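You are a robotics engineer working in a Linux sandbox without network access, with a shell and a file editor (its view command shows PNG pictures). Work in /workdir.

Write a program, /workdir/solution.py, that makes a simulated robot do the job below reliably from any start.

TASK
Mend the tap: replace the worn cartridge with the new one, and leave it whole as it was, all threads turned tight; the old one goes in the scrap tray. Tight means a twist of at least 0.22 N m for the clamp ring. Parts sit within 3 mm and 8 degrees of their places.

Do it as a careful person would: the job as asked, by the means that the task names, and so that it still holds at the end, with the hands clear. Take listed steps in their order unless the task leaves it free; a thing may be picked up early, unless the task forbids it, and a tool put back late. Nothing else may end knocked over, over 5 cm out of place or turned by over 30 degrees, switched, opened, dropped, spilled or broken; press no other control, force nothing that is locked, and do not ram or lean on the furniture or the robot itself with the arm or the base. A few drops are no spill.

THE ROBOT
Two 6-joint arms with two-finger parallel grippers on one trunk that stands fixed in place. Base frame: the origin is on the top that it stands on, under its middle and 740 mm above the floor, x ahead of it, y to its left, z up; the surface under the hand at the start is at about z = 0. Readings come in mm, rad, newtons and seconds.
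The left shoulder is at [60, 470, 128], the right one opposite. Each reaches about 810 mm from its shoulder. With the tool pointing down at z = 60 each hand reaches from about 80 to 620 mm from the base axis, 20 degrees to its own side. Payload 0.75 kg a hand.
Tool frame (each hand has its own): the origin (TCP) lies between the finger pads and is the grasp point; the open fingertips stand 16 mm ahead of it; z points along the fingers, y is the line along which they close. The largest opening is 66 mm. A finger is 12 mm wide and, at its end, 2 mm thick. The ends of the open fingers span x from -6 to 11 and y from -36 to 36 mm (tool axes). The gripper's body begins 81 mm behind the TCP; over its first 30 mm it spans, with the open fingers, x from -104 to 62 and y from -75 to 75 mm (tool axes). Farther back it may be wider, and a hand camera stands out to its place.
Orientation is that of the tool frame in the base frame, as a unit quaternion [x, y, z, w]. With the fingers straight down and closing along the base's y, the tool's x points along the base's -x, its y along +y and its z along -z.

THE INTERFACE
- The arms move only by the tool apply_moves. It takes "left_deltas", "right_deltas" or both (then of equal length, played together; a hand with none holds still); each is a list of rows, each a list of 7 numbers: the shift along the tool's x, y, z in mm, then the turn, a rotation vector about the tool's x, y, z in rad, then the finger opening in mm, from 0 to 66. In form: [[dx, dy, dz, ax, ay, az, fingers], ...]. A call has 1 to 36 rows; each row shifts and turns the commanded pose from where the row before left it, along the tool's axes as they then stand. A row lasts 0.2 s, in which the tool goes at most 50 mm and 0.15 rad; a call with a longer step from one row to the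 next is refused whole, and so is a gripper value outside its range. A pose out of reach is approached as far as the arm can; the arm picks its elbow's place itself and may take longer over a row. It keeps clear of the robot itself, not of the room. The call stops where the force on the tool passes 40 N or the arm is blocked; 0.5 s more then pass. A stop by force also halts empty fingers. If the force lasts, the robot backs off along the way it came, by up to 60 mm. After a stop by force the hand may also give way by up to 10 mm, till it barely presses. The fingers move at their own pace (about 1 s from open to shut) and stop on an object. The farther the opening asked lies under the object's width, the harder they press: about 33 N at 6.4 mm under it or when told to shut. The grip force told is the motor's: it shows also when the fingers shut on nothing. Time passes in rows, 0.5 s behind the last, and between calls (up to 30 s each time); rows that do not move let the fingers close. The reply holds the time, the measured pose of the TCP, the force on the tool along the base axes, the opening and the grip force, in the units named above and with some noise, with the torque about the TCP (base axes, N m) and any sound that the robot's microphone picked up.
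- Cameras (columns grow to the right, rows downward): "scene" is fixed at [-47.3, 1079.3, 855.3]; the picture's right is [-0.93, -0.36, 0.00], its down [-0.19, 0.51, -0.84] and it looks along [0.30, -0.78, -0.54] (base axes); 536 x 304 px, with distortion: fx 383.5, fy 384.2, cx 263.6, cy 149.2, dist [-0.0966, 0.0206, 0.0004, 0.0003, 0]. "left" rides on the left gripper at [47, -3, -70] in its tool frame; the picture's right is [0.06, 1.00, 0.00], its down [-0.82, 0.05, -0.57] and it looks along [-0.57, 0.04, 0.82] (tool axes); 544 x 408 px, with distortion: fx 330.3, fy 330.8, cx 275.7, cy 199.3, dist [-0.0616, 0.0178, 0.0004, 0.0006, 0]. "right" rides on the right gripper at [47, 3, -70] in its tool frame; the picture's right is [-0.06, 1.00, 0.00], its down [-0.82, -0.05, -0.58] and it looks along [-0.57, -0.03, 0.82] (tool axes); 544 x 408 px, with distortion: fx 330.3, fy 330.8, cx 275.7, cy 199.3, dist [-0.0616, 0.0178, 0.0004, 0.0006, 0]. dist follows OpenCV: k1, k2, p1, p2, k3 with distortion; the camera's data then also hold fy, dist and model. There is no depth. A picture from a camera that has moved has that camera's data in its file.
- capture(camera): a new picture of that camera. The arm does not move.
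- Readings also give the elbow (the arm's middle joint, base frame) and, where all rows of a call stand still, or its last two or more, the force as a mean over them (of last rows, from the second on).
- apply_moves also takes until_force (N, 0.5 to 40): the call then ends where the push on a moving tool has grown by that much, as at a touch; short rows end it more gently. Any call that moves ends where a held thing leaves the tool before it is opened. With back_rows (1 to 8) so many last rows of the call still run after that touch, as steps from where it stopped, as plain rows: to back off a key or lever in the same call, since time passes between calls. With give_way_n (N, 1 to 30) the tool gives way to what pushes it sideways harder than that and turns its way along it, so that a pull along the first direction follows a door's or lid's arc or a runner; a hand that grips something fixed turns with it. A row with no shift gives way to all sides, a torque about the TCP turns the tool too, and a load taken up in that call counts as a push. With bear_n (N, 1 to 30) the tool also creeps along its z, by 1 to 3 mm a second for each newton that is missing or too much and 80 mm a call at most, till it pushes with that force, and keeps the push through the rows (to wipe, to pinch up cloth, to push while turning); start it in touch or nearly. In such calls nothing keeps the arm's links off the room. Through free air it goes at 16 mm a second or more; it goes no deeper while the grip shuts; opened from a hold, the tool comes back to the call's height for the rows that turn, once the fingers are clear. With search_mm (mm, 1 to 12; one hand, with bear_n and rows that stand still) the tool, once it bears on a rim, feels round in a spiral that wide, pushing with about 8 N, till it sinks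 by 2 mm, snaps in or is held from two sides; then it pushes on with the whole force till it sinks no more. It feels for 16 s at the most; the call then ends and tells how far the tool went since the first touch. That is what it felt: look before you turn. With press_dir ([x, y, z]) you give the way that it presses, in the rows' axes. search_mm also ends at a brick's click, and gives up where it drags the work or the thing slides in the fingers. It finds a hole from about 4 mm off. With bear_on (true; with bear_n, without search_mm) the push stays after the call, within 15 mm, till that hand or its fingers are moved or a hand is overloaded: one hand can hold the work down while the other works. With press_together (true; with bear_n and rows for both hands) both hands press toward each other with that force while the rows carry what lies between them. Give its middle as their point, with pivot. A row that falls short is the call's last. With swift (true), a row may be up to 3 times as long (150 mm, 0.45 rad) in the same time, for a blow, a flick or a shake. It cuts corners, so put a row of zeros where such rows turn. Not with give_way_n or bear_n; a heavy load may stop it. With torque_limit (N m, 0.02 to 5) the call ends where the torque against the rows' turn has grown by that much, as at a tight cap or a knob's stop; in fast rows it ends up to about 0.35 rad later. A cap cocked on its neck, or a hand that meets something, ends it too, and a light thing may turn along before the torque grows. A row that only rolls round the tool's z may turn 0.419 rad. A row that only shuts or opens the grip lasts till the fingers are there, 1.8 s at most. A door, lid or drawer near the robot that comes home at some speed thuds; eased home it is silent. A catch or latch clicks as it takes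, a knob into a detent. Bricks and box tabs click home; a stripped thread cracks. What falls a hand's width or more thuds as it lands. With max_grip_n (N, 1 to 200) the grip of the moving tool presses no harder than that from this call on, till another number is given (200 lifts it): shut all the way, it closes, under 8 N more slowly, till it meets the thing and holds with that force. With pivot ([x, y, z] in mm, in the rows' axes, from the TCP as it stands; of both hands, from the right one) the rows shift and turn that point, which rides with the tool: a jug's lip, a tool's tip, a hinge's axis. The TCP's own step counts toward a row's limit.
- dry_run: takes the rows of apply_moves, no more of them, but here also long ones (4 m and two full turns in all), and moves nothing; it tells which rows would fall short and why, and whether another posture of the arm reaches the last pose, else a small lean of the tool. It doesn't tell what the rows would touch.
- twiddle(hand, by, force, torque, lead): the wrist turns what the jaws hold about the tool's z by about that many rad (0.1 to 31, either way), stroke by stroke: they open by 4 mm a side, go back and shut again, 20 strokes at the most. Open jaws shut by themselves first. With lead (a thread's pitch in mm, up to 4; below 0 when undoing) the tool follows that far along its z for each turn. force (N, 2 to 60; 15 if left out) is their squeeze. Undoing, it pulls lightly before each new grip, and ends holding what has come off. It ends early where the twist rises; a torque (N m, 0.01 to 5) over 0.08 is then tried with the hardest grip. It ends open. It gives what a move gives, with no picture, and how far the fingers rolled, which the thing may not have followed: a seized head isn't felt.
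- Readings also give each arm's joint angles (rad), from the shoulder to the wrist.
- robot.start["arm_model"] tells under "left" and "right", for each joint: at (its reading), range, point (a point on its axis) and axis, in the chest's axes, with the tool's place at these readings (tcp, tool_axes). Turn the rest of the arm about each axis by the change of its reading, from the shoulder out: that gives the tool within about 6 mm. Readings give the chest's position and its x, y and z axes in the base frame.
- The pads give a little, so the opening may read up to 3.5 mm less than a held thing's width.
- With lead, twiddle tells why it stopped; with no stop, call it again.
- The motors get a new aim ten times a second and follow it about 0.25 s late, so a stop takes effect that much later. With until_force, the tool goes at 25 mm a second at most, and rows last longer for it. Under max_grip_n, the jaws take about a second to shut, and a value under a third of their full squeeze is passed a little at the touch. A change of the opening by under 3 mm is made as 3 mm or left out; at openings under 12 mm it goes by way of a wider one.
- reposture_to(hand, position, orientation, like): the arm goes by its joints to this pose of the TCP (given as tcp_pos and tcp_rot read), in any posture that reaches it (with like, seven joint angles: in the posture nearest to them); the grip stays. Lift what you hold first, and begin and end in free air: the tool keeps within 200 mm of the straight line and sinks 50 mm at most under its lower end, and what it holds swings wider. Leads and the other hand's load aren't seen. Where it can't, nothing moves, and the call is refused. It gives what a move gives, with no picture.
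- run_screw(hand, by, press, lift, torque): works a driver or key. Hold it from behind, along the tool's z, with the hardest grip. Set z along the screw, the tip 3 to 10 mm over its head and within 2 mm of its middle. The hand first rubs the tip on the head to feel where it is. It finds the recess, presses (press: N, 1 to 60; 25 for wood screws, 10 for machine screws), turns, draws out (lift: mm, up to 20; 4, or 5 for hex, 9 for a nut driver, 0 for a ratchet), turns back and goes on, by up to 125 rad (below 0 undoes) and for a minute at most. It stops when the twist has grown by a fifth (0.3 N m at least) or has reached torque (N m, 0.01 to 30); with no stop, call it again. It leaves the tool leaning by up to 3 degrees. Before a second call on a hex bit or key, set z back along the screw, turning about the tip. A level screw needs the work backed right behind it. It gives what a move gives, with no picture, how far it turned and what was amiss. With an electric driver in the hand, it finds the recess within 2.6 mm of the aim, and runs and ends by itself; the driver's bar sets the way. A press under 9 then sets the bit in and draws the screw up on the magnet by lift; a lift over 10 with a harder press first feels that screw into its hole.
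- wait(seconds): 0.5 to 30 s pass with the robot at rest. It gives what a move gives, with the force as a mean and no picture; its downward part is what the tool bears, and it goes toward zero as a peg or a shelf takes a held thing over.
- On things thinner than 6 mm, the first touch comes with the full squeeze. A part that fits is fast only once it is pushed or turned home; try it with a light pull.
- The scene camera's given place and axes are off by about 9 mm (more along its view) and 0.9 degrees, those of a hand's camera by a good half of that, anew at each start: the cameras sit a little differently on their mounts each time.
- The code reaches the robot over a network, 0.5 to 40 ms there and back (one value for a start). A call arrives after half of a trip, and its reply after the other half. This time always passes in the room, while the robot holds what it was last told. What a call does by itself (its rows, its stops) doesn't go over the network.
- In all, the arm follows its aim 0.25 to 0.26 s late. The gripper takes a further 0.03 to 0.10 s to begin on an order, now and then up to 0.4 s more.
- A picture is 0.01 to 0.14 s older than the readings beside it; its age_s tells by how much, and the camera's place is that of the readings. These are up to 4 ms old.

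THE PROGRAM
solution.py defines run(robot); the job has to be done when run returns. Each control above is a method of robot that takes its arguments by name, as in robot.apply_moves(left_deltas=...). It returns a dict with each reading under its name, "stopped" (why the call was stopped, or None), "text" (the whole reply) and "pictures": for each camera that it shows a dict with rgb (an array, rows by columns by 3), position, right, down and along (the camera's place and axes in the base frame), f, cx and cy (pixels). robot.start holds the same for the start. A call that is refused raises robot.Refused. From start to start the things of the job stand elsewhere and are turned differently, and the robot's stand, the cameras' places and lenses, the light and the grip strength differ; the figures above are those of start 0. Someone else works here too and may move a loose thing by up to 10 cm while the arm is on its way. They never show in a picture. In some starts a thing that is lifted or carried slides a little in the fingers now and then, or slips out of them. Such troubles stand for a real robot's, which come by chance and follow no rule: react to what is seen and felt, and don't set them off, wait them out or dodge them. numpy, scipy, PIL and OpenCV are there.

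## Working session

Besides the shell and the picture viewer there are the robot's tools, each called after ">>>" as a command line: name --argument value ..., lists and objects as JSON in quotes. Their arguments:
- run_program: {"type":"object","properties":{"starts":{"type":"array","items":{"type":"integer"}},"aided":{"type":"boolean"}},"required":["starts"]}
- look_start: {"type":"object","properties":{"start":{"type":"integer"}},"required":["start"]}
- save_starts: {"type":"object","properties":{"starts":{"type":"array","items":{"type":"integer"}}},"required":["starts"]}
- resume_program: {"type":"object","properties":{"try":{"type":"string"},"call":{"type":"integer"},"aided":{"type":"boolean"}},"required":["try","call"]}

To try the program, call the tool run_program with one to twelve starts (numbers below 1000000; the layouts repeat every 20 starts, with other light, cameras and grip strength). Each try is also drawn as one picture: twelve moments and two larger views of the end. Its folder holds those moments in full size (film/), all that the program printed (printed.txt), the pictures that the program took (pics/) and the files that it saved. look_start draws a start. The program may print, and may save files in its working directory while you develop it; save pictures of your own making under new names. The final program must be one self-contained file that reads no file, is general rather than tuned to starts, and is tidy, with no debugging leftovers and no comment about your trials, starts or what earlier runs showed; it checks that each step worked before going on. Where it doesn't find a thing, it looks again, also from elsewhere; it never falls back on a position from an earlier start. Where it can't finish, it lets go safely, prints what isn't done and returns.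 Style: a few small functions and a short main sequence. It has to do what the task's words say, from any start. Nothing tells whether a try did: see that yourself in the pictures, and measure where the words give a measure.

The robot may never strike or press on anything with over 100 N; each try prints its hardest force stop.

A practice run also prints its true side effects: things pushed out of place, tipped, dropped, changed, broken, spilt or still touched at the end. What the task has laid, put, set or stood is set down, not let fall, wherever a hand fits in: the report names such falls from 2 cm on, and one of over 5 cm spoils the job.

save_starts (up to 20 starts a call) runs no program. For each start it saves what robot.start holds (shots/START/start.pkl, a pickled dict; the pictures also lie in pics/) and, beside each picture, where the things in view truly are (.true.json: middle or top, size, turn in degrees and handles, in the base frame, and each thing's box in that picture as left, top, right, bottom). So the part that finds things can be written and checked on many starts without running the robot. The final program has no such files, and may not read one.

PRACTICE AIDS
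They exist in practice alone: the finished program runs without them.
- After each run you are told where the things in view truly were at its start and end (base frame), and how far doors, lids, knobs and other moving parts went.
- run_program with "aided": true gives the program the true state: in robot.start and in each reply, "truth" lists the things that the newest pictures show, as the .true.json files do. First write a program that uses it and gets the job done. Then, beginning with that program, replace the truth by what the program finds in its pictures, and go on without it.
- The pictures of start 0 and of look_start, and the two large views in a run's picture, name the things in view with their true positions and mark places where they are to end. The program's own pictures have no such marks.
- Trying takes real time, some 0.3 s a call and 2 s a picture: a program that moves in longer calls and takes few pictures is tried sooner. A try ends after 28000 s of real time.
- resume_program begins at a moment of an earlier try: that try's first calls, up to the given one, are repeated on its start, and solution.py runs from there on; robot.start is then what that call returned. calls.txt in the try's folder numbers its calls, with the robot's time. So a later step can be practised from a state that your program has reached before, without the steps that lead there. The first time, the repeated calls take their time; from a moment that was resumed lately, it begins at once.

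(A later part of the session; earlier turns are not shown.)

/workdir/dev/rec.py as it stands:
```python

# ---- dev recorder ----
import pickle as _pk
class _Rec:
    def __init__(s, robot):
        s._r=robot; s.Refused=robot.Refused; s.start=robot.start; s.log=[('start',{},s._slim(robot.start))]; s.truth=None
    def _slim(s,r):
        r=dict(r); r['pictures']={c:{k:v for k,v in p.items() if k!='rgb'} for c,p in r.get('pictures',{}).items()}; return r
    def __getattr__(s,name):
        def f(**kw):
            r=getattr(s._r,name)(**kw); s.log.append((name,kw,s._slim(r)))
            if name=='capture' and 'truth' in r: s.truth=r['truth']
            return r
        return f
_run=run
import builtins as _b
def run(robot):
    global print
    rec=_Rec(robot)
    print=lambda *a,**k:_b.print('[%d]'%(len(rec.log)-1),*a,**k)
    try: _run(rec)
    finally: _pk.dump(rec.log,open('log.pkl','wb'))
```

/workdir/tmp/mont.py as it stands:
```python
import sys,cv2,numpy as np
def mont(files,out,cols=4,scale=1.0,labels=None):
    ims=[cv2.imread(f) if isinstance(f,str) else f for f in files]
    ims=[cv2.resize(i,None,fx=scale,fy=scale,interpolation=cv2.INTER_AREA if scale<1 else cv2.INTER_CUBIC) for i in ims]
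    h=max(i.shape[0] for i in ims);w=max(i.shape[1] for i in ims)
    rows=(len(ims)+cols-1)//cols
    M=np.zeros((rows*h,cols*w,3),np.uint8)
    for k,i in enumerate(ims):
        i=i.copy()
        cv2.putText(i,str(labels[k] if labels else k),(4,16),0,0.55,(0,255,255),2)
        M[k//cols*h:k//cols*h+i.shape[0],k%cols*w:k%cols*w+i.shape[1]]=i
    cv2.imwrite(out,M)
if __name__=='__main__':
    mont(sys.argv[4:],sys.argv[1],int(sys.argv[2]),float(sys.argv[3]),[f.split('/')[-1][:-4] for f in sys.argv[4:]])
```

>>> run_program --starts '[1,2,5,9]' --aided true

```text
start 1: the program ran to its end; ended at 49 s after 50 calls; force stops 0; side effects: none; picture: runs/004_start1/film.png
truly, at the start (base frame, mm): new cartridge middle [292.0, -30.0, 33.0], turned 141.0 degrees; tap lever middle [270.0, 100.0, 157.0], turned -90.0 degrees; chrome shroud middle [300.0, 100.0, 115.0], turned -90.0 degrees; scrap tray top [145.0, -19.0, 4.0], turned -69.0 degrees; leaflet middle [630.0, 228.0, 133.0], turned -93.0 degrees; scrap tray middle [145.0, -19.0, 13.0], turned -69.0 degrees
truly, at the end (base frame, mm): new cartridge middle [292.0, -30.0, 33.0], turned 141.0 degrees; tap lever middle [270.0, 100.0, 157.0], turned -90.0 degrees; chrome shroud middle [300.0, 100.0, 115.0], turned -90.0 degrees; worn cartridge middle [298.0, 100.0, 125.0], turned -90.0 degrees; scrap tray top [145.0, -19.0, 4.0], turned -69.0 degrees; scrap tray middle [145.0, -19.0, 13.0], turned -69.0 degrees; leaflet middle [630.0, 228.0, 133.0], turned -93.0 degrees
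.34 0.23 0.46] F [-6.7 10.6 -6.3] T [-0.15 -0.04  0.06] w 66.0 gf 0.1 q [0.99 0.29 1.22 0.   1.65 1.  ]
[24]  left t 20.2 p [299.  100.6 220.1] err [-1.   0.6  0.1] rot err [0.24 0.27 0.44] F [-7.1 10.9 -5.5] T [-0.15 -0.02  0.05] w 66.0 gf 0.0 q [0.99 0.29 1.22 0.   1.65 0.22]
[26]  left t 22.6 p [299.  100.6 220.1] err [-1.   0.6  0.1] rot err [0.32 0.32 0.16] F [-5.7  6.5 -4.6] T [-0.02 -0.02 -0.01] w 66.0 gf 0.0 q [ 0.99  0.29  1.22  0.    1.65 -0.57]
[28]  left t 24.9 p [298.9 100.6 220.1] err [-1.1  0.6  0.1] rot err [0.27 0.24 0.03] F [-4.5  8.2 -4.1] T [-0.1   0.02 -0.02] w 66.0 gf 0.0 q [ 0.99  0.29  1.22  0.    1.65 -1.36]
[30]  left t 27.2 p [299.  100.6 220.1] err [-1.   0.6  0.1] rot err [ 0.32  0.32 -0.32] F [-4.6  6.2 -3.8] T [-0.1   0.01 -0.03] w 66.0 gf 0.2 q [ 0.99  0.29  1.22  0.    1.65 -0.58]
[32]  left t 28.8 p [301.  157.5 235.7] err [ 1.  -2.5 -4.3] rot err [0.73 0.57 0.16] F [  9.8 -11.2   4.4] T [0.08 0.1  0.05] w 66.0 gf 0.1 q [ 0.91  0.13  1.38  0.    1.65 -0.66]
[34]  left t 31.1 p [243.3 157.9 237. ] err [ 3.3 -2.1 -3. ] rot err [ 0.6   0.25 -0.03] F [  6.8 -10.6   3.5] T [-0.03 -0.11  0.  ] w 66.0 gf 0.0 q [ 1.04  0.02  1.52 -0.    1.61  0.26]
[36]  left t 34.1 p [220.6  52.4 240.2] err [0.6 2.4 0.2] rot err [ 0.49 -0.15 -0.08] F [-5.4 13.4 -7.9] T [-0.25 -0.09 -0.02] w 66.0 gf 0.0 q [ 1.21  0.33  1.09 -0.    1.73  1.55]
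[38]  left t 36.6 p [180.4 198.7 149.4] err [ 0.4 -1.3 -0.6] rot err [ 0.58 -0.04 -0.02] F [  3.9 -10.    2.6] T [0.28 0.05 0.  ] w 66.0 gf 0.0 q [ 1.16 -0.16  2.02 -0.    1.29  0.63]
[40]  left t 38.8 p [269.1 248.2 105.2] err [-0.9 -1.8  5.2] rot err [-0.49 -0.5   0.11] F [ 0.3 -0.4  3.7] T [0.13 0.25 0.06] w 66.0 gf 0.0 q [ 0.81 -0.09  2.1  -0.    1.12 -0.4 ]
[43]  right t 44.8 p [229.7 -46.7 189.9] err [ 0.22 -4.94 -5.09] rot err [-1.46 -0.23 -0.07] F [ -3.2 -10.3  -3.5] T [-0.37  0.   -0.03] w 66.0 gf 0.1 q [ 1.21  0.16  1.52 -0.04  1.21  0.05]
[45]  right t 46.4 p [262.2 -10.5 142.3] err [-0.77 -4.61 -6.23] rot err [-1.67  0.01 -0.15] F [ -4.9 -10.6  -1.7] T [-0.31  0.08  0.02] w 66.0 gf 0.0 q [ 1.15  0.31  1.47  0.01  1.05 -0.14]
[47]  right t 47.7 p [279.9  18.5 112.9] err [ 0.81 -1.83 -2.64] rot err [-1.15 -0.6   0.16] F [-1.7 -4.2  2.8] T [-0.32  0.02  0.06] w 66.0 gf 0.0 q [ 1.13  0.39  1.48  0.08  0.86 -0.29]
[49]  right t 49.3 p [299.9  18.8 108.7] err [-0.42 -3.39 -5.75] rot err [-1.27 -0.25 -0.12] F [ -6.7 -11.9  -2.3] T [ 0.2  -0.21 -0.07] w 66.0 gf 0.2 q [ 1.04  0.46  1.37  0.23  0.97 -0.68]

start 2: the program ran to its end; ended at 50 s after 50 calls; force stops 0; side effects: none; picture: runs/004_start2/film.png
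truly, at the start (base frame, mm): new cartridge middle [171.0, -132.0, 33.0], turned 35.0 degrees; tap lever middle [170.0, 0.0, 157.0], turned -90.0 degrees; chrome shroud middle [200.0, 0.0, 115.0], turned -90.0 degrees; scrap tray top [117.0, -246.0, 4.0], turned 43.0 degrees; leaflet middle [474.0, 275.0, 133.0], turned -77.0 degrees; scrap tray middle [117.0, -246.0, 13.0], turned 43.0 degrees
truly, at the end (base frame, mm): new cartridge middle [171.0, -132.0, 33.0], turned 35.0 degrees; tap lever middle [170.0, 0.0, 157.0], turned -90.0 degrees; chrome shroud middle [200.0, 0.0, 115.0], turned -90.0 degrees; worn cartridge middle [198.0, 0.0, 125.0], turned -90.0 degrees; scrap tray top [117.0, -246.0, 4.0], turned 43.0 degrees; scrap tray middle [117.0, -246.0, 13.0], turned 43.0 degrees; leaflet middle [474.0, 275.0, 133.0], turned -77.0 degrees
[-0.11 -0.11  0.04] w 66.0 gf 0.0 q [ 1.26  0.46  1.   -0.01  1.72  1.26]
[24]  left t 21.9 p [206.9  15.6 206.7] err [  6.9  15.6 -13.3] rot err [ 1.87 -0.28  0.33] F [ 3.1 -9.8  2.6] T [0.2  0.14 0.05] w 66.0 gf 0.1 q [ 1.26  0.46  0.99 -0.01  1.72  0.48]
[26]  left t 24.2 p [207.2  15.6 206.7] err [  7.2  15.6 -13.3] rot err [ 1.94 -0.32  0.16] F [ 3.6 -9.9  2. ] T [0.22 0.16 0.04] w 66.0 gf 0.1 q [ 1.26  0.46  0.99 -0.02  1.72 -0.31]
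[28]  left t 26.6 p [206.9  15.9 206.8] err [  6.9  15.9 -13.2] rot err [ 2.04 -0.15  0.28] F [-2.   3.7 -4.8] T [-0.18 -0.16  0.04] w 66.0 gf 0.0 q [ 1.26  0.46  0.99 -0.02  1.72 -1.09]
[30]  left t 28.9 p [207.   15.  207.3] err [  7.   15.  -12.7] rot err [ 1.78 -0.32 -0.32] F [ 1.3 -8.9  1.5] T [0.23 0.12 0.  ] w 66.0 gf 0.1 q [ 1.26  0.46  0.99 -0.02  1.72 -0.32]
[32]  left t 30.4 p [206.6  74.4 229.2] err [  6.6  14.4 -10.8] rot err [ 1.62 -0.32 -0.16] F [  5.8 -14.1   5.6] T [ 0.23  0.09 -0.01] w 66.0 gf 0.2 q [ 1.22  0.23  1.26 -0.02  1.67 -0.35]
[34]  left t 32.8 p [146.8  73.4 230.9] err [ 6.8 13.4 -9.1] rot err [ 1.53 -0.51 -0.18] F [  1.8 -10.4   2.9] T [-0.26  0.02 -0.02] w 66.0 gf 0.1 q [ 1.36  0.18  1.33 -0.01  1.66  0.57]
[36]  left t 35.7 p [128.9 -33.1 232.6] err [ 8.9 16.9 -7.4] rot err [ 1.15 -0.61  0.04] F [-2.9 20.9 -9.9] T [-0.22 -0.09  0.  ] w 66.0 gf 0.1 q [ 1.44  0.65  0.57 -0.01  1.94  1.78]
[38]  left t 38.2 p [ 88.9 115.1 141.9] err [ 8.9 15.1 -8.1] rot err [ 1.71 -0.7   0.57] F [  1.5 -12.    1.1] T [ 0.28 -0.07 -0.02] w 66.0 gf 0.0 q [ 1.5   0.05  1.81 -0.01  1.32  0.98]
[40]  left t 40.3 p [177.7 166.6  95.8] err [ 7.7 16.6 -4.2] rot err [ 1.23 -0.44  0.04] F [  3.5 -10.    0.1] T [0.19 0.18 0.1 ] w 66.0 gf 0.2 q [ 1.21  0.    2.03 -0.02  1.13 -0.  ]
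[43]  right t 46.0 p [ 131.4 -142.9  197.7] err [ 1.61 -1.53  2.75] rot err [ 0.07 -0.18 -0.64] F [0.6 1.  5.8] T [-0.27  0.16 -0.06] w 66.0 gf 0.0 q [ 1.41 -0.25  1.96 -0.09  1.16  0.28]
[45]  right t 47.5 p [ 164.3 -106.5  151.9] err [ 1.08 -1.04  3.39] rot err [-0.13 -0.37  0.01] F [-0.1  0.2  3.2] T [-0.18  0.14 -0.1 ] w 66.0 gf 0.0 q [ 1.31 -0.11  1.99 -0.04  0.93  0.03]
[47]  right t 48.8 p [179.7 -79.4 118.9] err [ 0.39 -0.17  3.33] rot err [ 0.07 -0.39 -0.07] F [-0.3  1.6  3.1] T [-0.04  0.12 -0.05] w 66.0 gf 0.1 q [ 1.27 -0.02  2.04  0.02  0.69 -0.12]
[49]  right t 50.3 p [199.9 -80.6 113.1] err [-0.52 -3.28 -1.37] rot err [-0.56 -0.3  -0.04] F [-4.8 -8.2 -2.7] T [ 0.25 -0.24 -0.04] w 66.0 gf 0.1 q [ 1.15  0.03  1.98  0.24  0.76 -0.63]

start 5: the program ran to its end; ended at 50 s after 50 calls; force stops 0; side effects: none; picture: runs/004_start5/film.png
truly, at the start (base frame, mm): new cartridge middle [224.0, 34.0, 33.0], turned -104.0 degrees; tap lever middle [320.0, 100.0, 157.0], turned -90.0 degrees; chrome shroud middle [350.0, 100.0, 115.0], turned -90.0 degrees; scrap tray top [322.0, -135.0, 4.0], turned 174.0 degrees; scrap tray middle [322.0, -135.0, 13.0], turned 174.0 degrees; leaflet middle [604.0, 371.0, 133.0], turned -96.0 degrees
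truly, at the end (base frame, mm): new cartridge middle [224.0, 34.0, 33.0], turned -104.0 degrees; tap lever middle [320.0, 100.0, 157.0], turned -90.0 degrees; chrome shroud middle [350.0, 100.0, 115.0], turned -90.0 degrees; worn cartridge middle [348.0, 100.0, 125.0], turned -90.0 degrees; scrap tray top [322.0, -135.0, 4.0], turned 174.0 degrees; scrap tray middle [322.0, -135.0, 13.0], turned 174.0 degrees; leaflet middle [604.0, 371.0, 133.0], turned -96.0 degrees
err [0.   0.23 0.23] F [-6.3  7.  -3.5] T [-0.2  -0.24  0.02] w 66.0 gf 0.0 q [0.91 0.41 1.03 0.   1.71 0.91]
[24]  left t 20.7 p [350.3 100.6 219.8] err [ 0.3  0.6 -0.2] rot err [ 0.21 -0.09  0.33] F [-0.4  1.7 -0.6] T [-0.17 -0.03  0.  ] w 66.0 gf 0.1 q [ 0.91  0.41  1.03 -0.    1.71  0.13]
[26]  left t 23.1 p [350.  100.5 219.8] err [ 0.   0.5 -0.2] rot err [0.24 0.08 0.16] F [-5.3  7.3 -4. ] T [-0.14 -0.22  0.03] w 66.0 gf 0.0 q [ 0.91  0.41  1.03 -0.    1.71 -0.66]
[28]  left t 25.4 p [350.2 100.3 219.9] err [ 0.2  0.3 -0.1] rot err [0.11 0.04 0.54] F [ 3.7 -4.7  4.2] T [ 0.2   0.22 -0.01] w 66.0 gf 0.0 q [ 0.91  0.41  1.03 -0.    1.71 -1.44]
[30]  left t 27.8 p [349.1 100.8 219.9] err [-0.9  0.8 -0.1] rot err [ 0.32  0.32 -0.  ] F [-0.6  1.9  0.6] T [ 0.21  0.31 -0.03] w 66.0 gf 0.1 q [ 0.91  0.41  1.03  0.    1.71 -0.67]
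[32]  left t 29.4 p [350.7 158.1 234.5] err [ 0.7 -1.9 -5.5] rot err [0.57 0.73 0.32] F [ 11.2 -12.9   6.6] T [0.2  0.23 0.03] w 66.0 gf 0.0 q [ 0.82  0.25  1.22  0.    1.69 -0.75]
[34]  left t 31.7 p [291.7 158.9 236.6] err [ 1.7 -1.1 -3.4] rot err [ 0.73  0.57 -0.18] F [  8.4 -11.3   4.7] T [ 0.16  0.23 -0.01] w 66.0 gf 0.0 q [0.93 0.11 1.41 0.   1.64 0.14]
[36]  left t 34.7 p [269.5  51.6 240.1] err [-0.5  1.6  0.1] rot err [ 0.25 -0.07 -0.08] F [-7.6 15.3 -9.2] T [-0.24 -0.18  0.01] w 66.0 gf 0.0 q [ 1.11  0.41  0.95 -0.    1.78  1.45]
[38]  left t 37.2 p [230.5 199.4 149.4] err [ 0.5 -0.6 -0.6] rot err [0.36 0.02 0.23] F [ 4.8 -9.3  2.3] T [0.28 0.13 0.01] w 66.0 gf 0.1 q [ 1.01 -0.09  1.94 -0.    1.29  0.49]
[40]  left t 39.4 p [318.3 249.8 102.9] err [-1.7 -0.2  2.9] rot err [0.   0.   0.11] F [-3.7  3.1  1.7] T [ 0.24  0.22 -0.03] w 66.0 gf 0.0 q [ 0.71  0.02  1.97  0.    1.15 -0.52]
[43]  right t 45.5 p [277.6 -44.  195.2] err [-2.09 -2.64 -0.05] rot err [-0.19 -0.04 -0.13] F [ -4.7 -10.3  -1.6] T [-0.22  0.04  0.  ] w 66.0 gf 0.1 q [ 1.1   0.22  1.42  0.    1.23 -0.07]
[45]  right t 47.1 p [311.2  -7.3 149.6] err [-1.92 -1.82  0.79] rot err [-0.03 -0.05 -0.09] F [-4.8 -9.4 -2.1] T [-0.26  0.05 -0.01] w 66.0 gf 0.0 q [ 1.05  0.38  1.35  0.06  1.09 -0.26]
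[47]  right t 48.4 p [327.9  21.6 120.9] err [-1.3   0.88  5.03] rot err [ 0.46 -0.27 -0.1 ] F [0.2 0.5 4.3] T [-0.22  0.09  0.04] w 66.0 gf 0.1 q [ 1.03  0.46  1.35  0.15  0.92 -0.41]
[49]  right t 50.0 p [348.9  21.5 115.6] err [-1.43 -1.11  0.83] rot err [ 0.13 -0.07 -0.3 ] F [ -9.5 -10.   -2.2] T [ 0.1  -0.17 -0.04] w 66.0 gf 0.1 q [ 0.96  0.55  1.21  0.27  1.05 -0.76]

start 9: the program ran to its end; ended at 49 s after 50 calls; force stops 0; side effects: none; picture: runs/004_start9/film.png
truly, at the start (base frame, mm): new cartridge middle [172.0, -9.0, 33.0], turned 156.0 degrees; tap lever middle [320.0, 100.0, 157.0], turned -90.0 degrees; chrome shroud middle [350.0, 100.0, 115.0], turned -90.0 degrees; scrap tray top [293.0, -173.0, 4.0], turned 176.0 degrees; scrap tray middle [293.0, -173.0, 13.0], turned 176.0 degrees; leaflet middle [683.0, 272.0, 133.0], turned -92.0 degrees
truly, at the end (base frame, mm): new cartridge middle [172.0, -9.0, 33.0], turned 156.0 degrees; tap lever middle [320.0, 100.0, 157.0], turned -90.0 degrees; chrome shroud middle [350.0, 100.0, 115.0], turned -90.0 degrees; worn cartridge middle [348.0, 100.0, 125.0], turned -90.0 degrees; scrap tray top [293.0, -173.0, 4.0], turned 176.0 degrees; scrap tray middle [293.0, -173.0, 13.0], turned 176.0 degrees; leaflet middle [683.0, 272.0, 133.0], turned -92.0 degrees
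1 -0.11  0.  ] F [-1.6  2.3 -0.5] T [-0.19 -0.12  0.01] w 66.1 gf 0.0 q [0.91 0.41 1.03 0.   1.7  0.91]
[24]  left t 20.0 p [349.4  99.1 219.7] err [-0.6 -0.9 -0.3] rot err [0.   0.   0.08] F [-7.2  8.2 -5.3] T [-0.16 -0.15  0.01] w 66.1 gf 0.1 q [0.91 0.41 1.03 0.   1.7  0.12]
[26]  left t 22.3 p [349.6  98.8 219.7] err [-0.4 -1.2 -0.3] rot err [-0.08  0.08  0.32] F [-0.7 -0.2  1. ] T [0.06 0.17 0.05] w 66.1 gf 0.0 q [ 0.91  0.41  1.03  0.    1.7  -0.66]
[28]  left t 24.6 p [349.5  98.8 219.7] err [-0.5 -1.2 -0.3] rot err [-0.04  0.11 -0.08] F [-2.2  2.8 -2. ] T [-0.27 -0.09  0.03] w 66.1 gf 0.1 q [ 0.91  0.41  1.03  0.    1.7  -1.45]
[30]  left t 26.9 p [349.5  99.9 220.8] err [-0.5 -0.1  0.8] rot err [ 0.16  0.   -0.08] F [-5.5  7.1 -3.8] T [-0.17 -0.05 -0.02] w 66.1 gf 0.0 q [ 0.91  0.41  1.03 -0.    1.71 -0.67]
[32]  left t 28.4 p [351.  156.1 234.6] err [ 1.  -3.9 -5.4] rot err [0.65 0.49 0.16] F [ 10.9 -11.7   5.7] T [0.09 0.11 0.03] w 66.1 gf 0.0 q [ 0.82  0.25  1.21 -0.    1.69 -0.74]
[34]  left t 30.8 p [292.3 158.2 234.9] err [ 2.3 -1.8 -5.1] rot err [ 0.73  0.57 -0.18] F [  8.7 -11.1   4.6] T [ 0.05  0.21 -0.05] w 66.1 gf 0.1 q [0.93 0.11 1.41 0.   1.64 0.14]
[36]  left t 33.7 p [270.1  50.5 240.8] err [0.1 0.5 0.8] rot err [-0.05 -0.36 -0.3 ] F [-6.6 13.9 -7.7] T [-0.25 -0.21  0.01] w 66.1 gf 0.0 q [ 1.11  0.41  0.95 -0.01  1.77  1.45]
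[38]  left t 36.2 p [229.6 198.5 147.7] err [-0.4 -1.5 -2.3] rot err [0.5  0.1  0.09] F [  5.2 -10.1   1.3] T [ 0.25  0.07 -0.01] w 66.1 gf 0.1 q [ 1.01 -0.08  1.94 -0.    1.29  0.49]
[40]  left t 38.3 p [318.6 250.6 103.3] err [-1.4  0.6  3.3] rot err [-0.29 -0.22  0.11] F [-3.7  2.3  1.9] T [ 0.24  0.14 -0.02] w 66.1 gf 0.1 q [ 0.7   0.02  1.98  0.    1.14 -0.52]
[43]  right t 44.3 p [277.1 -45.1 195.6] err [-2.61 -3.7   0.55] rot err [-0.25  0.16 -0.19] F [ -5.4 -11.2  -3.5] T [-0.32  0.06 -0.01] w 66.1 gf 0.0 q [ 1.1   0.22  1.42  0.    1.23 -0.07]
[45]  right t 45.9 p [311.1  -9.7 149.2] err [-2.05 -4.19  0.59] rot err [-0.57 -0.09  0.21] F [ -6.3 -12.1  -1.9] T [-0.29  0.07  0.04] w 66.1 gf 0.2 q [ 1.05  0.38  1.35  0.06  1.09 -0.26]
[47]  right t 47.2 p [327.1  20.1 120.1] err [-2.13 -0.61  4.44] rot err [ 0.12 -0.14 -0.09] F [-2.8 -4.9  2.3] T [-0.27  0.09  0.08] w 66.1 gf 0.1 q [ 1.03  0.45  1.35  0.14  0.92 -0.4 ]
[49]  right t 48.7 p [348.9  21.8 115.8] err [-1.47 -0.8   1.23] rot err [-0.23  0.02 -0.29] F [ -9.3 -13.6  -2.6] T [ 0.17 -0.29 -0.1 ] w 66.1 gf 0.1 q [ 0.96  0.55  1.2   0.26  1.06 -0.76]
```

```bash
cd /workdir; python3 - <<'E'
s=open('dev/rec.py').read()
s=s.replace("print=lambda *a,**k:_b.print('[%d]'%(len(rec.log)-1),*a,**k)","_f=open('dev.txt','w')\n    print=lambda *a,**k:_b.print('[%d]'%(len(rec.log)-1),*a,file=_f,flush=True)")
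open('dev/rec.py','w').write(s)
E
cat > dev/data.py <<'E'
import pickle,glob,cv2,numpy as np,sys,os,json
sys.path.insert(0,'/workdir/tmp')
from mont import mont
from scipy.spatial.transform import Rotation as Rot
np.set_printoptions(precision=2, suppress=True, linewidth=170)
def load(run):
    d=glob.glob(f'/workdir/runs/{run}')[0] if not os.path.exists(run) else run
    log=pickle.load(open(d+'/log.pkl','rb'))
    files=sorted([f for f in glob.glob(d+'/pics/*.png') if not os.path.basename(f).startswith('000_')],key=lambda f:int(os.path.basename(f).split('_')[0]))
    ncap=sum(1 for l in log if l[0]=='capture')
    files=files[len(files)-ncap:]
    out=[];last=log[0][2];k=0
    for i,(n,kw,r) in enumerate(log):
        if 'left_tcp_pos' in r: last=r
        if n=='capture':
            c=kw['camera'];p=dict(r['pictures'][c]);p['rgb']=cv2.imread(files[k])[:,:,::-1].copy();p['file']=files[k];k+=1
            assert c in p['file'],(c,p['file'])
            p['cam']=c;p['read']=last;p['truth']=r.get('truth');p['call']=i
            out.append(p)
    return log,out
def thing(truth,name):
    for t in truth or []:
        if t['name']==name and 'centre' in t: return t
E
cat > dev/vis0.py <<'E'
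import numpy as np,cv2
from scipy.spatial.transform import Rotation as Rot
from scipy.optimize import least_squares
from scipy.ndimage import map_coordinates, gaussian_filter1d
def rv(v): return Rot.from_rotvec(v).as_matrix()
def logr(R): return Rot.from_matrix(R).as_rotvec()
class View:
    def __init__(s,pic):
        s.rgb=pic['rgb'].astype(np.float32)
        s.K=np.array([[pic['f'],0,pic['cx']],[0,pic['fy'],pic['cy']],[0,0,1]]);s.dist=np.array(pic['dist'],float)
        s.R=Rot.from_matrix(np.c_[pic['right'],pic['down'],pic['along']]).as_matrix();s.p=np.array(pic['position'],float)
    def proj(s,P,R=None,p=None):
        R=s.R if R is None else R;p=s.p if p is None else p
        X=(np.asarray(P,float)-p)@R
        x,y=X[...,0]/X[...,2],X[...,1]/X[...,2];r=x*x+y*y;k1,k2,p1,p2,k3=s.dist
        g=1+r*(k1+r*(k2+r*k3))
        return np.stack([s.K[0,0]*(x*g+2*p1*x*y+p2*(r+2*x*x))+s.K[0,2],s.K[1,1]*(y*g+p1*(r+2*y*y)+2*p2*x*y)+s.K[1,2]],-1)
    def ray(s,uv):
        n=cv2.undistortPoints(np.array(uv,float).reshape(-1,1,2),s.K,s.dist).reshape(-1,2)
        return np.c_[n,np.ones(len(n))]@s.R.T
    def ground(s,uv,z):
        d=s.ray(uv);return s.p+d*((z-s.p[2])/d[:,2:])
def sample(img,uv):
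    return map_coordinates(img,[uv[...,1],uv[...,0]],order=1,mode='constant',cval=np.nan)
E
cat > tmp/t1.py <<'E'
import sys;sys.path.insert(0,'dev')
from data import *;from vis0 import *
log,P=load('004_start1')
ims=[]
for p in P:
    v=View(p);im=p['rgb'][:,:,::-1].copy()
    c=np.array([[-45,-45,12],[-45,45,12],[45,45,12],[45,-45,12]])+[300,100,0]
    cv2.polylines(im,[v.proj(c).round().astype(np.int32)],True,(0,255,0),1)
    ims.append(im)
sel=[0,2,9,12,13,15,17,18,19,20,21,23]
mont([ims[i] for i in sel],'tmp/a.png',4,0.75,sel)
E
python3 tmp/t1.py
```

```text
(no output)
```

View /workdir/tmp/a.png

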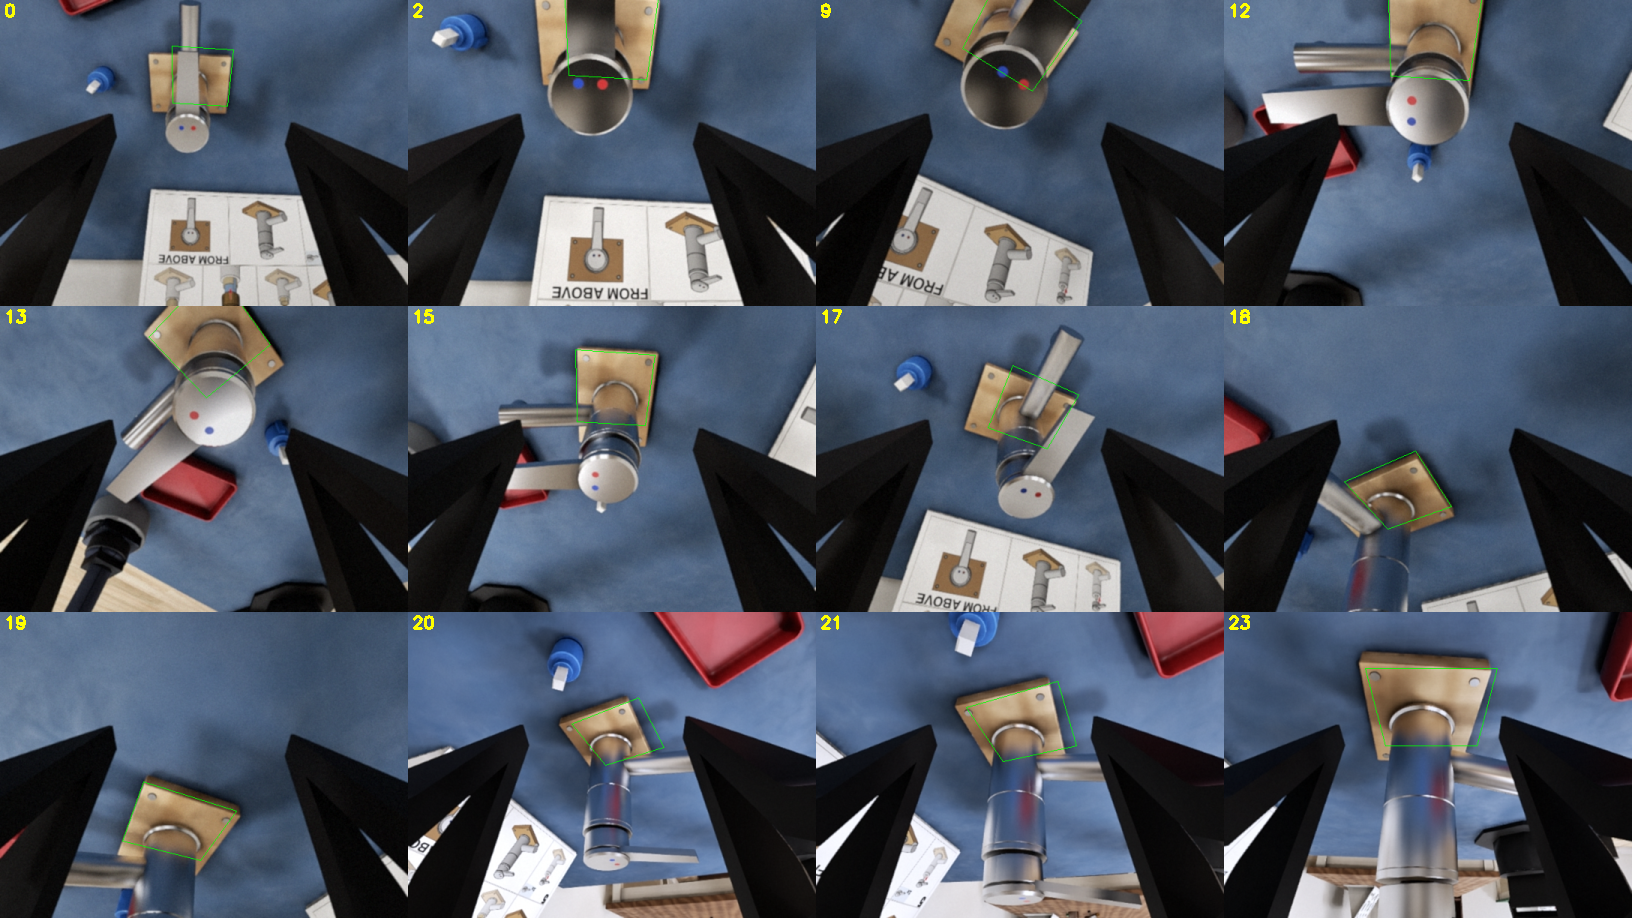

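```bash
cd /workdir; cat > tmp/t2.py <<'E'
import sys;sys.path.insert(0,'dev')
from data import *;from vis0 import *
def ld(n):
    p=json.load(open(f'runs/003_start0/pics/{n}.json'));p['rgb']=cv2.imread(f'runs/003_start0/pics/{n}.png')[:,:,::-1];return View(p)
a=ld('016_left');b=ld('031_left')
f=lambda pts,o:(np.array(pts,float)+.5)/3.6-.5+o
ua=f([(69,26),(633,73),(553,473),(73,432),(113,80),(580,121),(521,435),(112,398),(272,492),(375,500)],(200,0))
# order: (-,-),(-,+),(+,+),(+,-)
ub=f([(895-720,461),(893-720,53),(1275-720,88),(1199-720,485),(928-720,440),(934-720,100),(1228-720,124)],(180,70))
def model(x):
    hx,hy,sx,sy=x[:4]
    s=np.array([(-1,-1),(-1,1),(1,1),(1,-1)])
    return np.r_[np.c_[s*[hx,hy],[12]*4],np.c_[s*[sx,sy],[12.5]*4]]+[350,100,0]
for hy in (50,55,60):
    def res(x):
        M=model([x[0],hy,x[1],x[2]])
        return np.r_[(a.proj(M,rv(x[3:6])@a.R,a.p+x[6:9])-ua[:8]).ravel(),(b.proj(M[:7],rv(x[9:12])@b.R,b.p+x[12:15])-ub).ravel()]
    r=least_squares(res,[45,35,45]+[0]*12);x=r.x
    print(hy,x[:3],np.degrees(x[3:6]),x[6:9],np.degrees(x[9:12]),x[12:],np.std(r.fun))
E
python3 tmp/t2.py
```

```text
50 [37.43 29.31 41.93] [-3.31  2.17  0.62] [  0.09  -0.05 -35.7 ] [-3.05  0.07  1.12] [ -5.22 -16.78 -39.13] 0.1780679868200023
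55 [41.17 32.25 46.12] [-3.31  2.17  0.62] [ -4.82  -0.29 -12.05] [-3.06  0.07  1.12] [ -5.87  -3.79 -16.24] 0.18284654180627563
60 [44.91 35.18 50.32] [-3.31  2.17  0.62] [-9.73 -0.54 11.6 ] [-3.07  0.06  1.12] [-6.53  9.19  6.64] 0.18697017812910213
```

```bash
cd /workdir; cat >> dev/vis0.py <<'E'
HX,HY,TH=45.,60.,12.
def wood(v):
    r,g,b=np.moveaxis(cv2.GaussianBlur(v.rgb,(0,0),0.7)+6,2,0)
    return ((g>1.12*b)&(r>1.1*g)&(r<1.9*g)&(g>35))
def plate_outline(eye,TH=12.):
    """silhouette points (tap frame), tangents"""
    P,N=[],[]
    for ax,h,l in((0,HX,HY),(1,HY,HX)):
        for s in(-1,1):
            t=np.arange(-l+2,l-1.9,1.5);q=np.zeros((len(t),3));q[:,ax]=s*h;q[:,1-ax]=t;q[:,2]=0 if s*eye[ax]>h else TH
            n=np.zeros((len(t),3));n[:,ax]=s
            P.append(q);N.append(n)
    return np.vstack(P),np.vstack(N)
def normals(v,P,N,T):
    u=v.proj(P);t=v.proj(P+.2*T)-u;n=np.c_[t[:,1],-t[:,0]];n/=np.linalg.norm(n,axis=1)[:,None]
    return u,n*np.sign(((v.proj(P+.2*N)-u)*n).sum(1))[:,None]
def coarse(v,c):
    m=wood(v).astype(np.float32);G=np.arange(-150,151,2.)
    uv=v.proj(np.stack([*np.meshgrid(G,G,indexing='ij'),np.full((len(G),)*2,TH)],-1)+c).astype(np.float32)
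    o=cv2.remap(m*2-1,uv[...,0],uv[...,1],cv2.INTER_LINEAR)
    g=np.arange(-76,77,2.);X,Y=np.meshgrid(g,g,indexing='ij');d=np.maximum(abs(X)-HX,abs(Y)-HY)
    T=((d<0)&(d>-16))*1.-((d>2)&(d<14))
    S=cv2.matchTemplate(o,T.astype(np.float32),cv2.TM_CCORR);i,j=np.unravel_index(S.argmax(),S.shape)
    q=c+[G[i]+76,G[j]+76,TH];a=q-v.p;b=c+[0,0,TH]-v.p
    v.R=rv(np.cross(a,b)/np.linalg.norm(a)/np.linalg.norm(b))@v.R
def plate_edges(v,c,reach,TH=12.):
    P,N=plate_outline(v.p-c,TH);P=P+c
    u,n=normals(v,P,N,np.cross(N,[0,0,1]))
    t=np.arange(-reach-4,reach+4.01,.5);uv=u[:,None]+t[:,None]*n[:,None]
    w=v.rgb[...,0]-0.6*v.rgb[...,2]
    pr=sample(w,uv);ok=~np.isnan(pr).any(1);pr=np.nan_to_num(pr)
    m=sample(wood(v).astype(np.float32),uv)
    g=-gaussian_filter1d(pr,1.5,axis=1,order=1)
    good=(np.roll(m,6,1)>.5)&(np.roll(m,-6,1)<.5)
    s=np.where(good,g,0)[:,8:-8];k=s.argmax(1)+8;i=np.arange(len(k))
    a,b,d=g[i,k-1],g[i,k],g[i,k+1]
    ok&=(s.max(1)>1.5)&(b>=a)&(b>=d)
    off=t[k]+.25*(a-d)/np.minimum(a-2*b+d,-1e-6)
    return P[ok],(u+off[:,None]*n)[ok],n[ok]
def fit_plate(v,c,TH=12.):
    R0,p0=v.R.copy(),v.p.copy();coarse(v,c)
    x=np.r_[logr(v.R@R0.T),0,0,0]
    for reach,fs in((16,3),(8,1),(4,.5),(2,.25)):
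        P,u,n=plate_edges(v,c,reach,TH)
        f=lambda x:np.r_[((v.proj(P,rv(x[:3])@R0,p0+x[3:])-u)*n).sum(1),x[:3]/.06*fs*.5,x[3:]/10*fs*.5]
        r=least_squares(f,x,loss='cauchy',f_scale=fs,x_scale=[.003]*3+[1]*3);x=r.x
        v.R,v.p=rv(x[:3])@R0,p0+x[3:]
    e=r.fun[:-6];k=abs(e)<.7
    return x,P[k],u[k],n[k],e[k]
E
cat > tmp/t3.py <<'E'
import sys;sys.path.insert(0,'dev')
from data import *;from vis0 import *
out={}
for run in ['004_start1','004_start2','004_start5','004_start9']:
    log,P=load(run);c=np.array(thing(log[0][2]['truth'],'chrome shroud')['centre'])*[1,1,0]
    out[run]=[]
    for k,p in enumerate(P):
        v=View(p);x,Q,u,n,e=fit_plate(v,c)
        out[run].append((p['cam'],p['read'],View(p),v.R,v.p,Q,u,n));out[run][-1][2].rgb=None
        if run[-1] in '1' or k in(0,2,12,21):print(run,k,np.degrees(x[:3]),x[3:],len(e),'%.2f'%e.std())
pickle.dump(out,open('tmp/fits.pkl','wb'))
E
python3 tmp/t3.py
```

```text
004_start1 0 [ 2.06  0.53 -0.55] [-6.58  5.73 -8.96] 195 0.17
004_start1 1 [ 1.55  0.75 -0.15] [-5.2   6.93 -7.02] 188 0.21
004_start1 2 [ 1.19  2.11 -0.27] [ 1.64  7.79 -4.9 ] 128 0.11
004_start1 3 [ 2.04  2.23 -0.23] [ 2.51  3.76 -4.88] 125 0.11
004_start1 4 [ 1.68  2.24 -0.24] [ 2.05  5.85 -5.01] 126 0.09
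004_start1 5 [ 1.61  2.26 -0.33] [ 2.28  5.87 -4.92] 130 0.10
004_start1 6 [ 1.7   2.19 -0.25] [ 1.98  5.51 -4.93] 125 0.11
004_start1 7 [ 1.48  2.08 -0.19] [ 1.4   6.86 -4.79] 151 0.11
004_start1 8 [ 1.42  2.26 -0.24] [ 2.14  6.62 -4.73] 129 0.11
004_start1 9 [ 0.54 28.42 -4.62] [ 98.24   6.83 -18.73] 41 0.22
004_start1 10 [ 1.33  2.3  -0.25] [ 2.53  6.98 -4.89] 129 0.11
004_start1 11 [ 1.6   0.72 -0.35] [-1.22  7.17 -6.37] 73 0.11
004_start1 12 [ 0.04 32.68 -0.42] [137.59 -52.99 -72.92] 75 0.21
004_start1 13 [ 0.46  0.91 -0.2 ] [ 4.61  7.06 -7.19] 111 0.11
004_start1 14 [ 0.82 34.62 -0.64] [142.82 -57.41 -81.28] 75 0.18
004_start1 15 [ 0.91  1.13 -0.23] [ 3.42  9.02 -6.61] 151 0.13
004_start1 16 [ 1.37  1.35 -0.18] [ 1.22  9.37 -4.42] 183 0.19
004_start1 17 [12.83 16.06  1.13] [ 77.81 -58.    14.19] 135 0.18
004_start1 18 [1.92 1.41 0.12] [ 2.15  6.7  -5.75] 167 0.14
004_start1 19 [1.11 1.24 0.27] [ 2.48  6.01 -5.3 ] 203 0.12
004_start1 20 [11.05  3.15  6.97] [ 22.5  -60.32 -37.82] 154 0.19
004_start1 21 [7.06 5.18 8.27] [ 32.92 -36.17 -21.29] 140 0.16
004_start1 22 [2.51 2.23 5.84] [ 14.79 -21.8   -7.95] 148 0.16
004_start1 23 [-0.61 -0.16  4.13] [  3.57 -11.39   0.73] 167 0.10
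004_start2 0 [-2.56 -0.43 -2.42] [-19.33   2.03  -4.1 ] 186 0.20
004_start2 2 [-2.03  2.15 -0.91] [-2.6  -4.33  2.09] 112 0.09
004_start2 12 [-3.03  4.78 -0.85] [  7.15 -53.55  -3.44] 71 0.14
004_start2 21 [11.39  2.54 -1.95] [  6.8  -39.34 -34.27] 142 0.19
004_start5 0 [ 0.99 -6.2   2.78] [-34.14  -3.54 -14.25] 201 0.31
004_start5 2 [ 1.12 -0.72  2.03] [ 2.82 -1.11 -1.39] 111 0.08
004_start5 12 [ 2.13 -1.58  2.27] [ -1.21 -71.8    0.48] 56 0.14
004_start5 21 [8.06 5.61 4.46] [ 35.38 -32.05 -25.24] 137 0.17
004_start9 0 [0.31 0.8  4.12] [ 0.75 -0.1  -2.38] 194 0.17
004_start9 2 [-0.62  2.32  4.65] [9.77 2.78 0.66] 118 0.08
004_start9 12 [-12.21 -11.97   0.11] [-61.19 100.67 -35.16] 54 0.30
004_start9 21 [-2.18 -0.44  3.09] [ 12.46 -11.43   0.91] 198 0.14
```

```bash
cd /workdir; cat > tmp/t4.py <<'E'
import sys;sys.path.insert(0,'dev')
from data import *;from vis0 import *
log,P=load('004_start9');c=np.array([350,100,0.])
ims=[]
for k in (23,19,1,22):
    p=P[k];v=View(p);x,Q,u,n,e=fit_plate(v,c,14)
    print(np.degrees(x[:3]),x[3:])
    m=u.mean(0).astype(int);x0,y0=max(0,m[0]-100),max(0,m[1]-75);S=4
    im=cv2.resize(p['rgb'][y0:y0+150,x0:x0+200,::-1],None,fx=S,fy=S,interpolation=cv2.INTER_CUBIC)
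    f=lambda q:tuple(np.round((q-[x0,y0]+.5)*S-.5).astype(int))
    for q in u: cv2.circle(im,f(q),1,(0,255,0),-1)
    for sx in(-1,1):
        for sy in(-1,1):
            cv2.circle(im,f(v.proj(c+[35*sx,50*sy,14])),2,(0,0,255),-1);cv2.circle(im,f(v.proj(c+[45*sx,60*sy,14])),2,(0,0,255),-1)
    ims.append(im)
mont(ims,'tmp/a.png',2,1)
E
python3 tmp/t4.py
```

```text
[-1.45 -0.39  3.45] [ 14.31 -10.11   1.66]
[-1.14  1.41  6.09] [-1.58 -2.8   0.25]
[-1.95  2.64  4.68] [10.43 10.71  2.87]
[-2.06 10.83  3.3 ] [ 45.93 -10.24   7.86]
```

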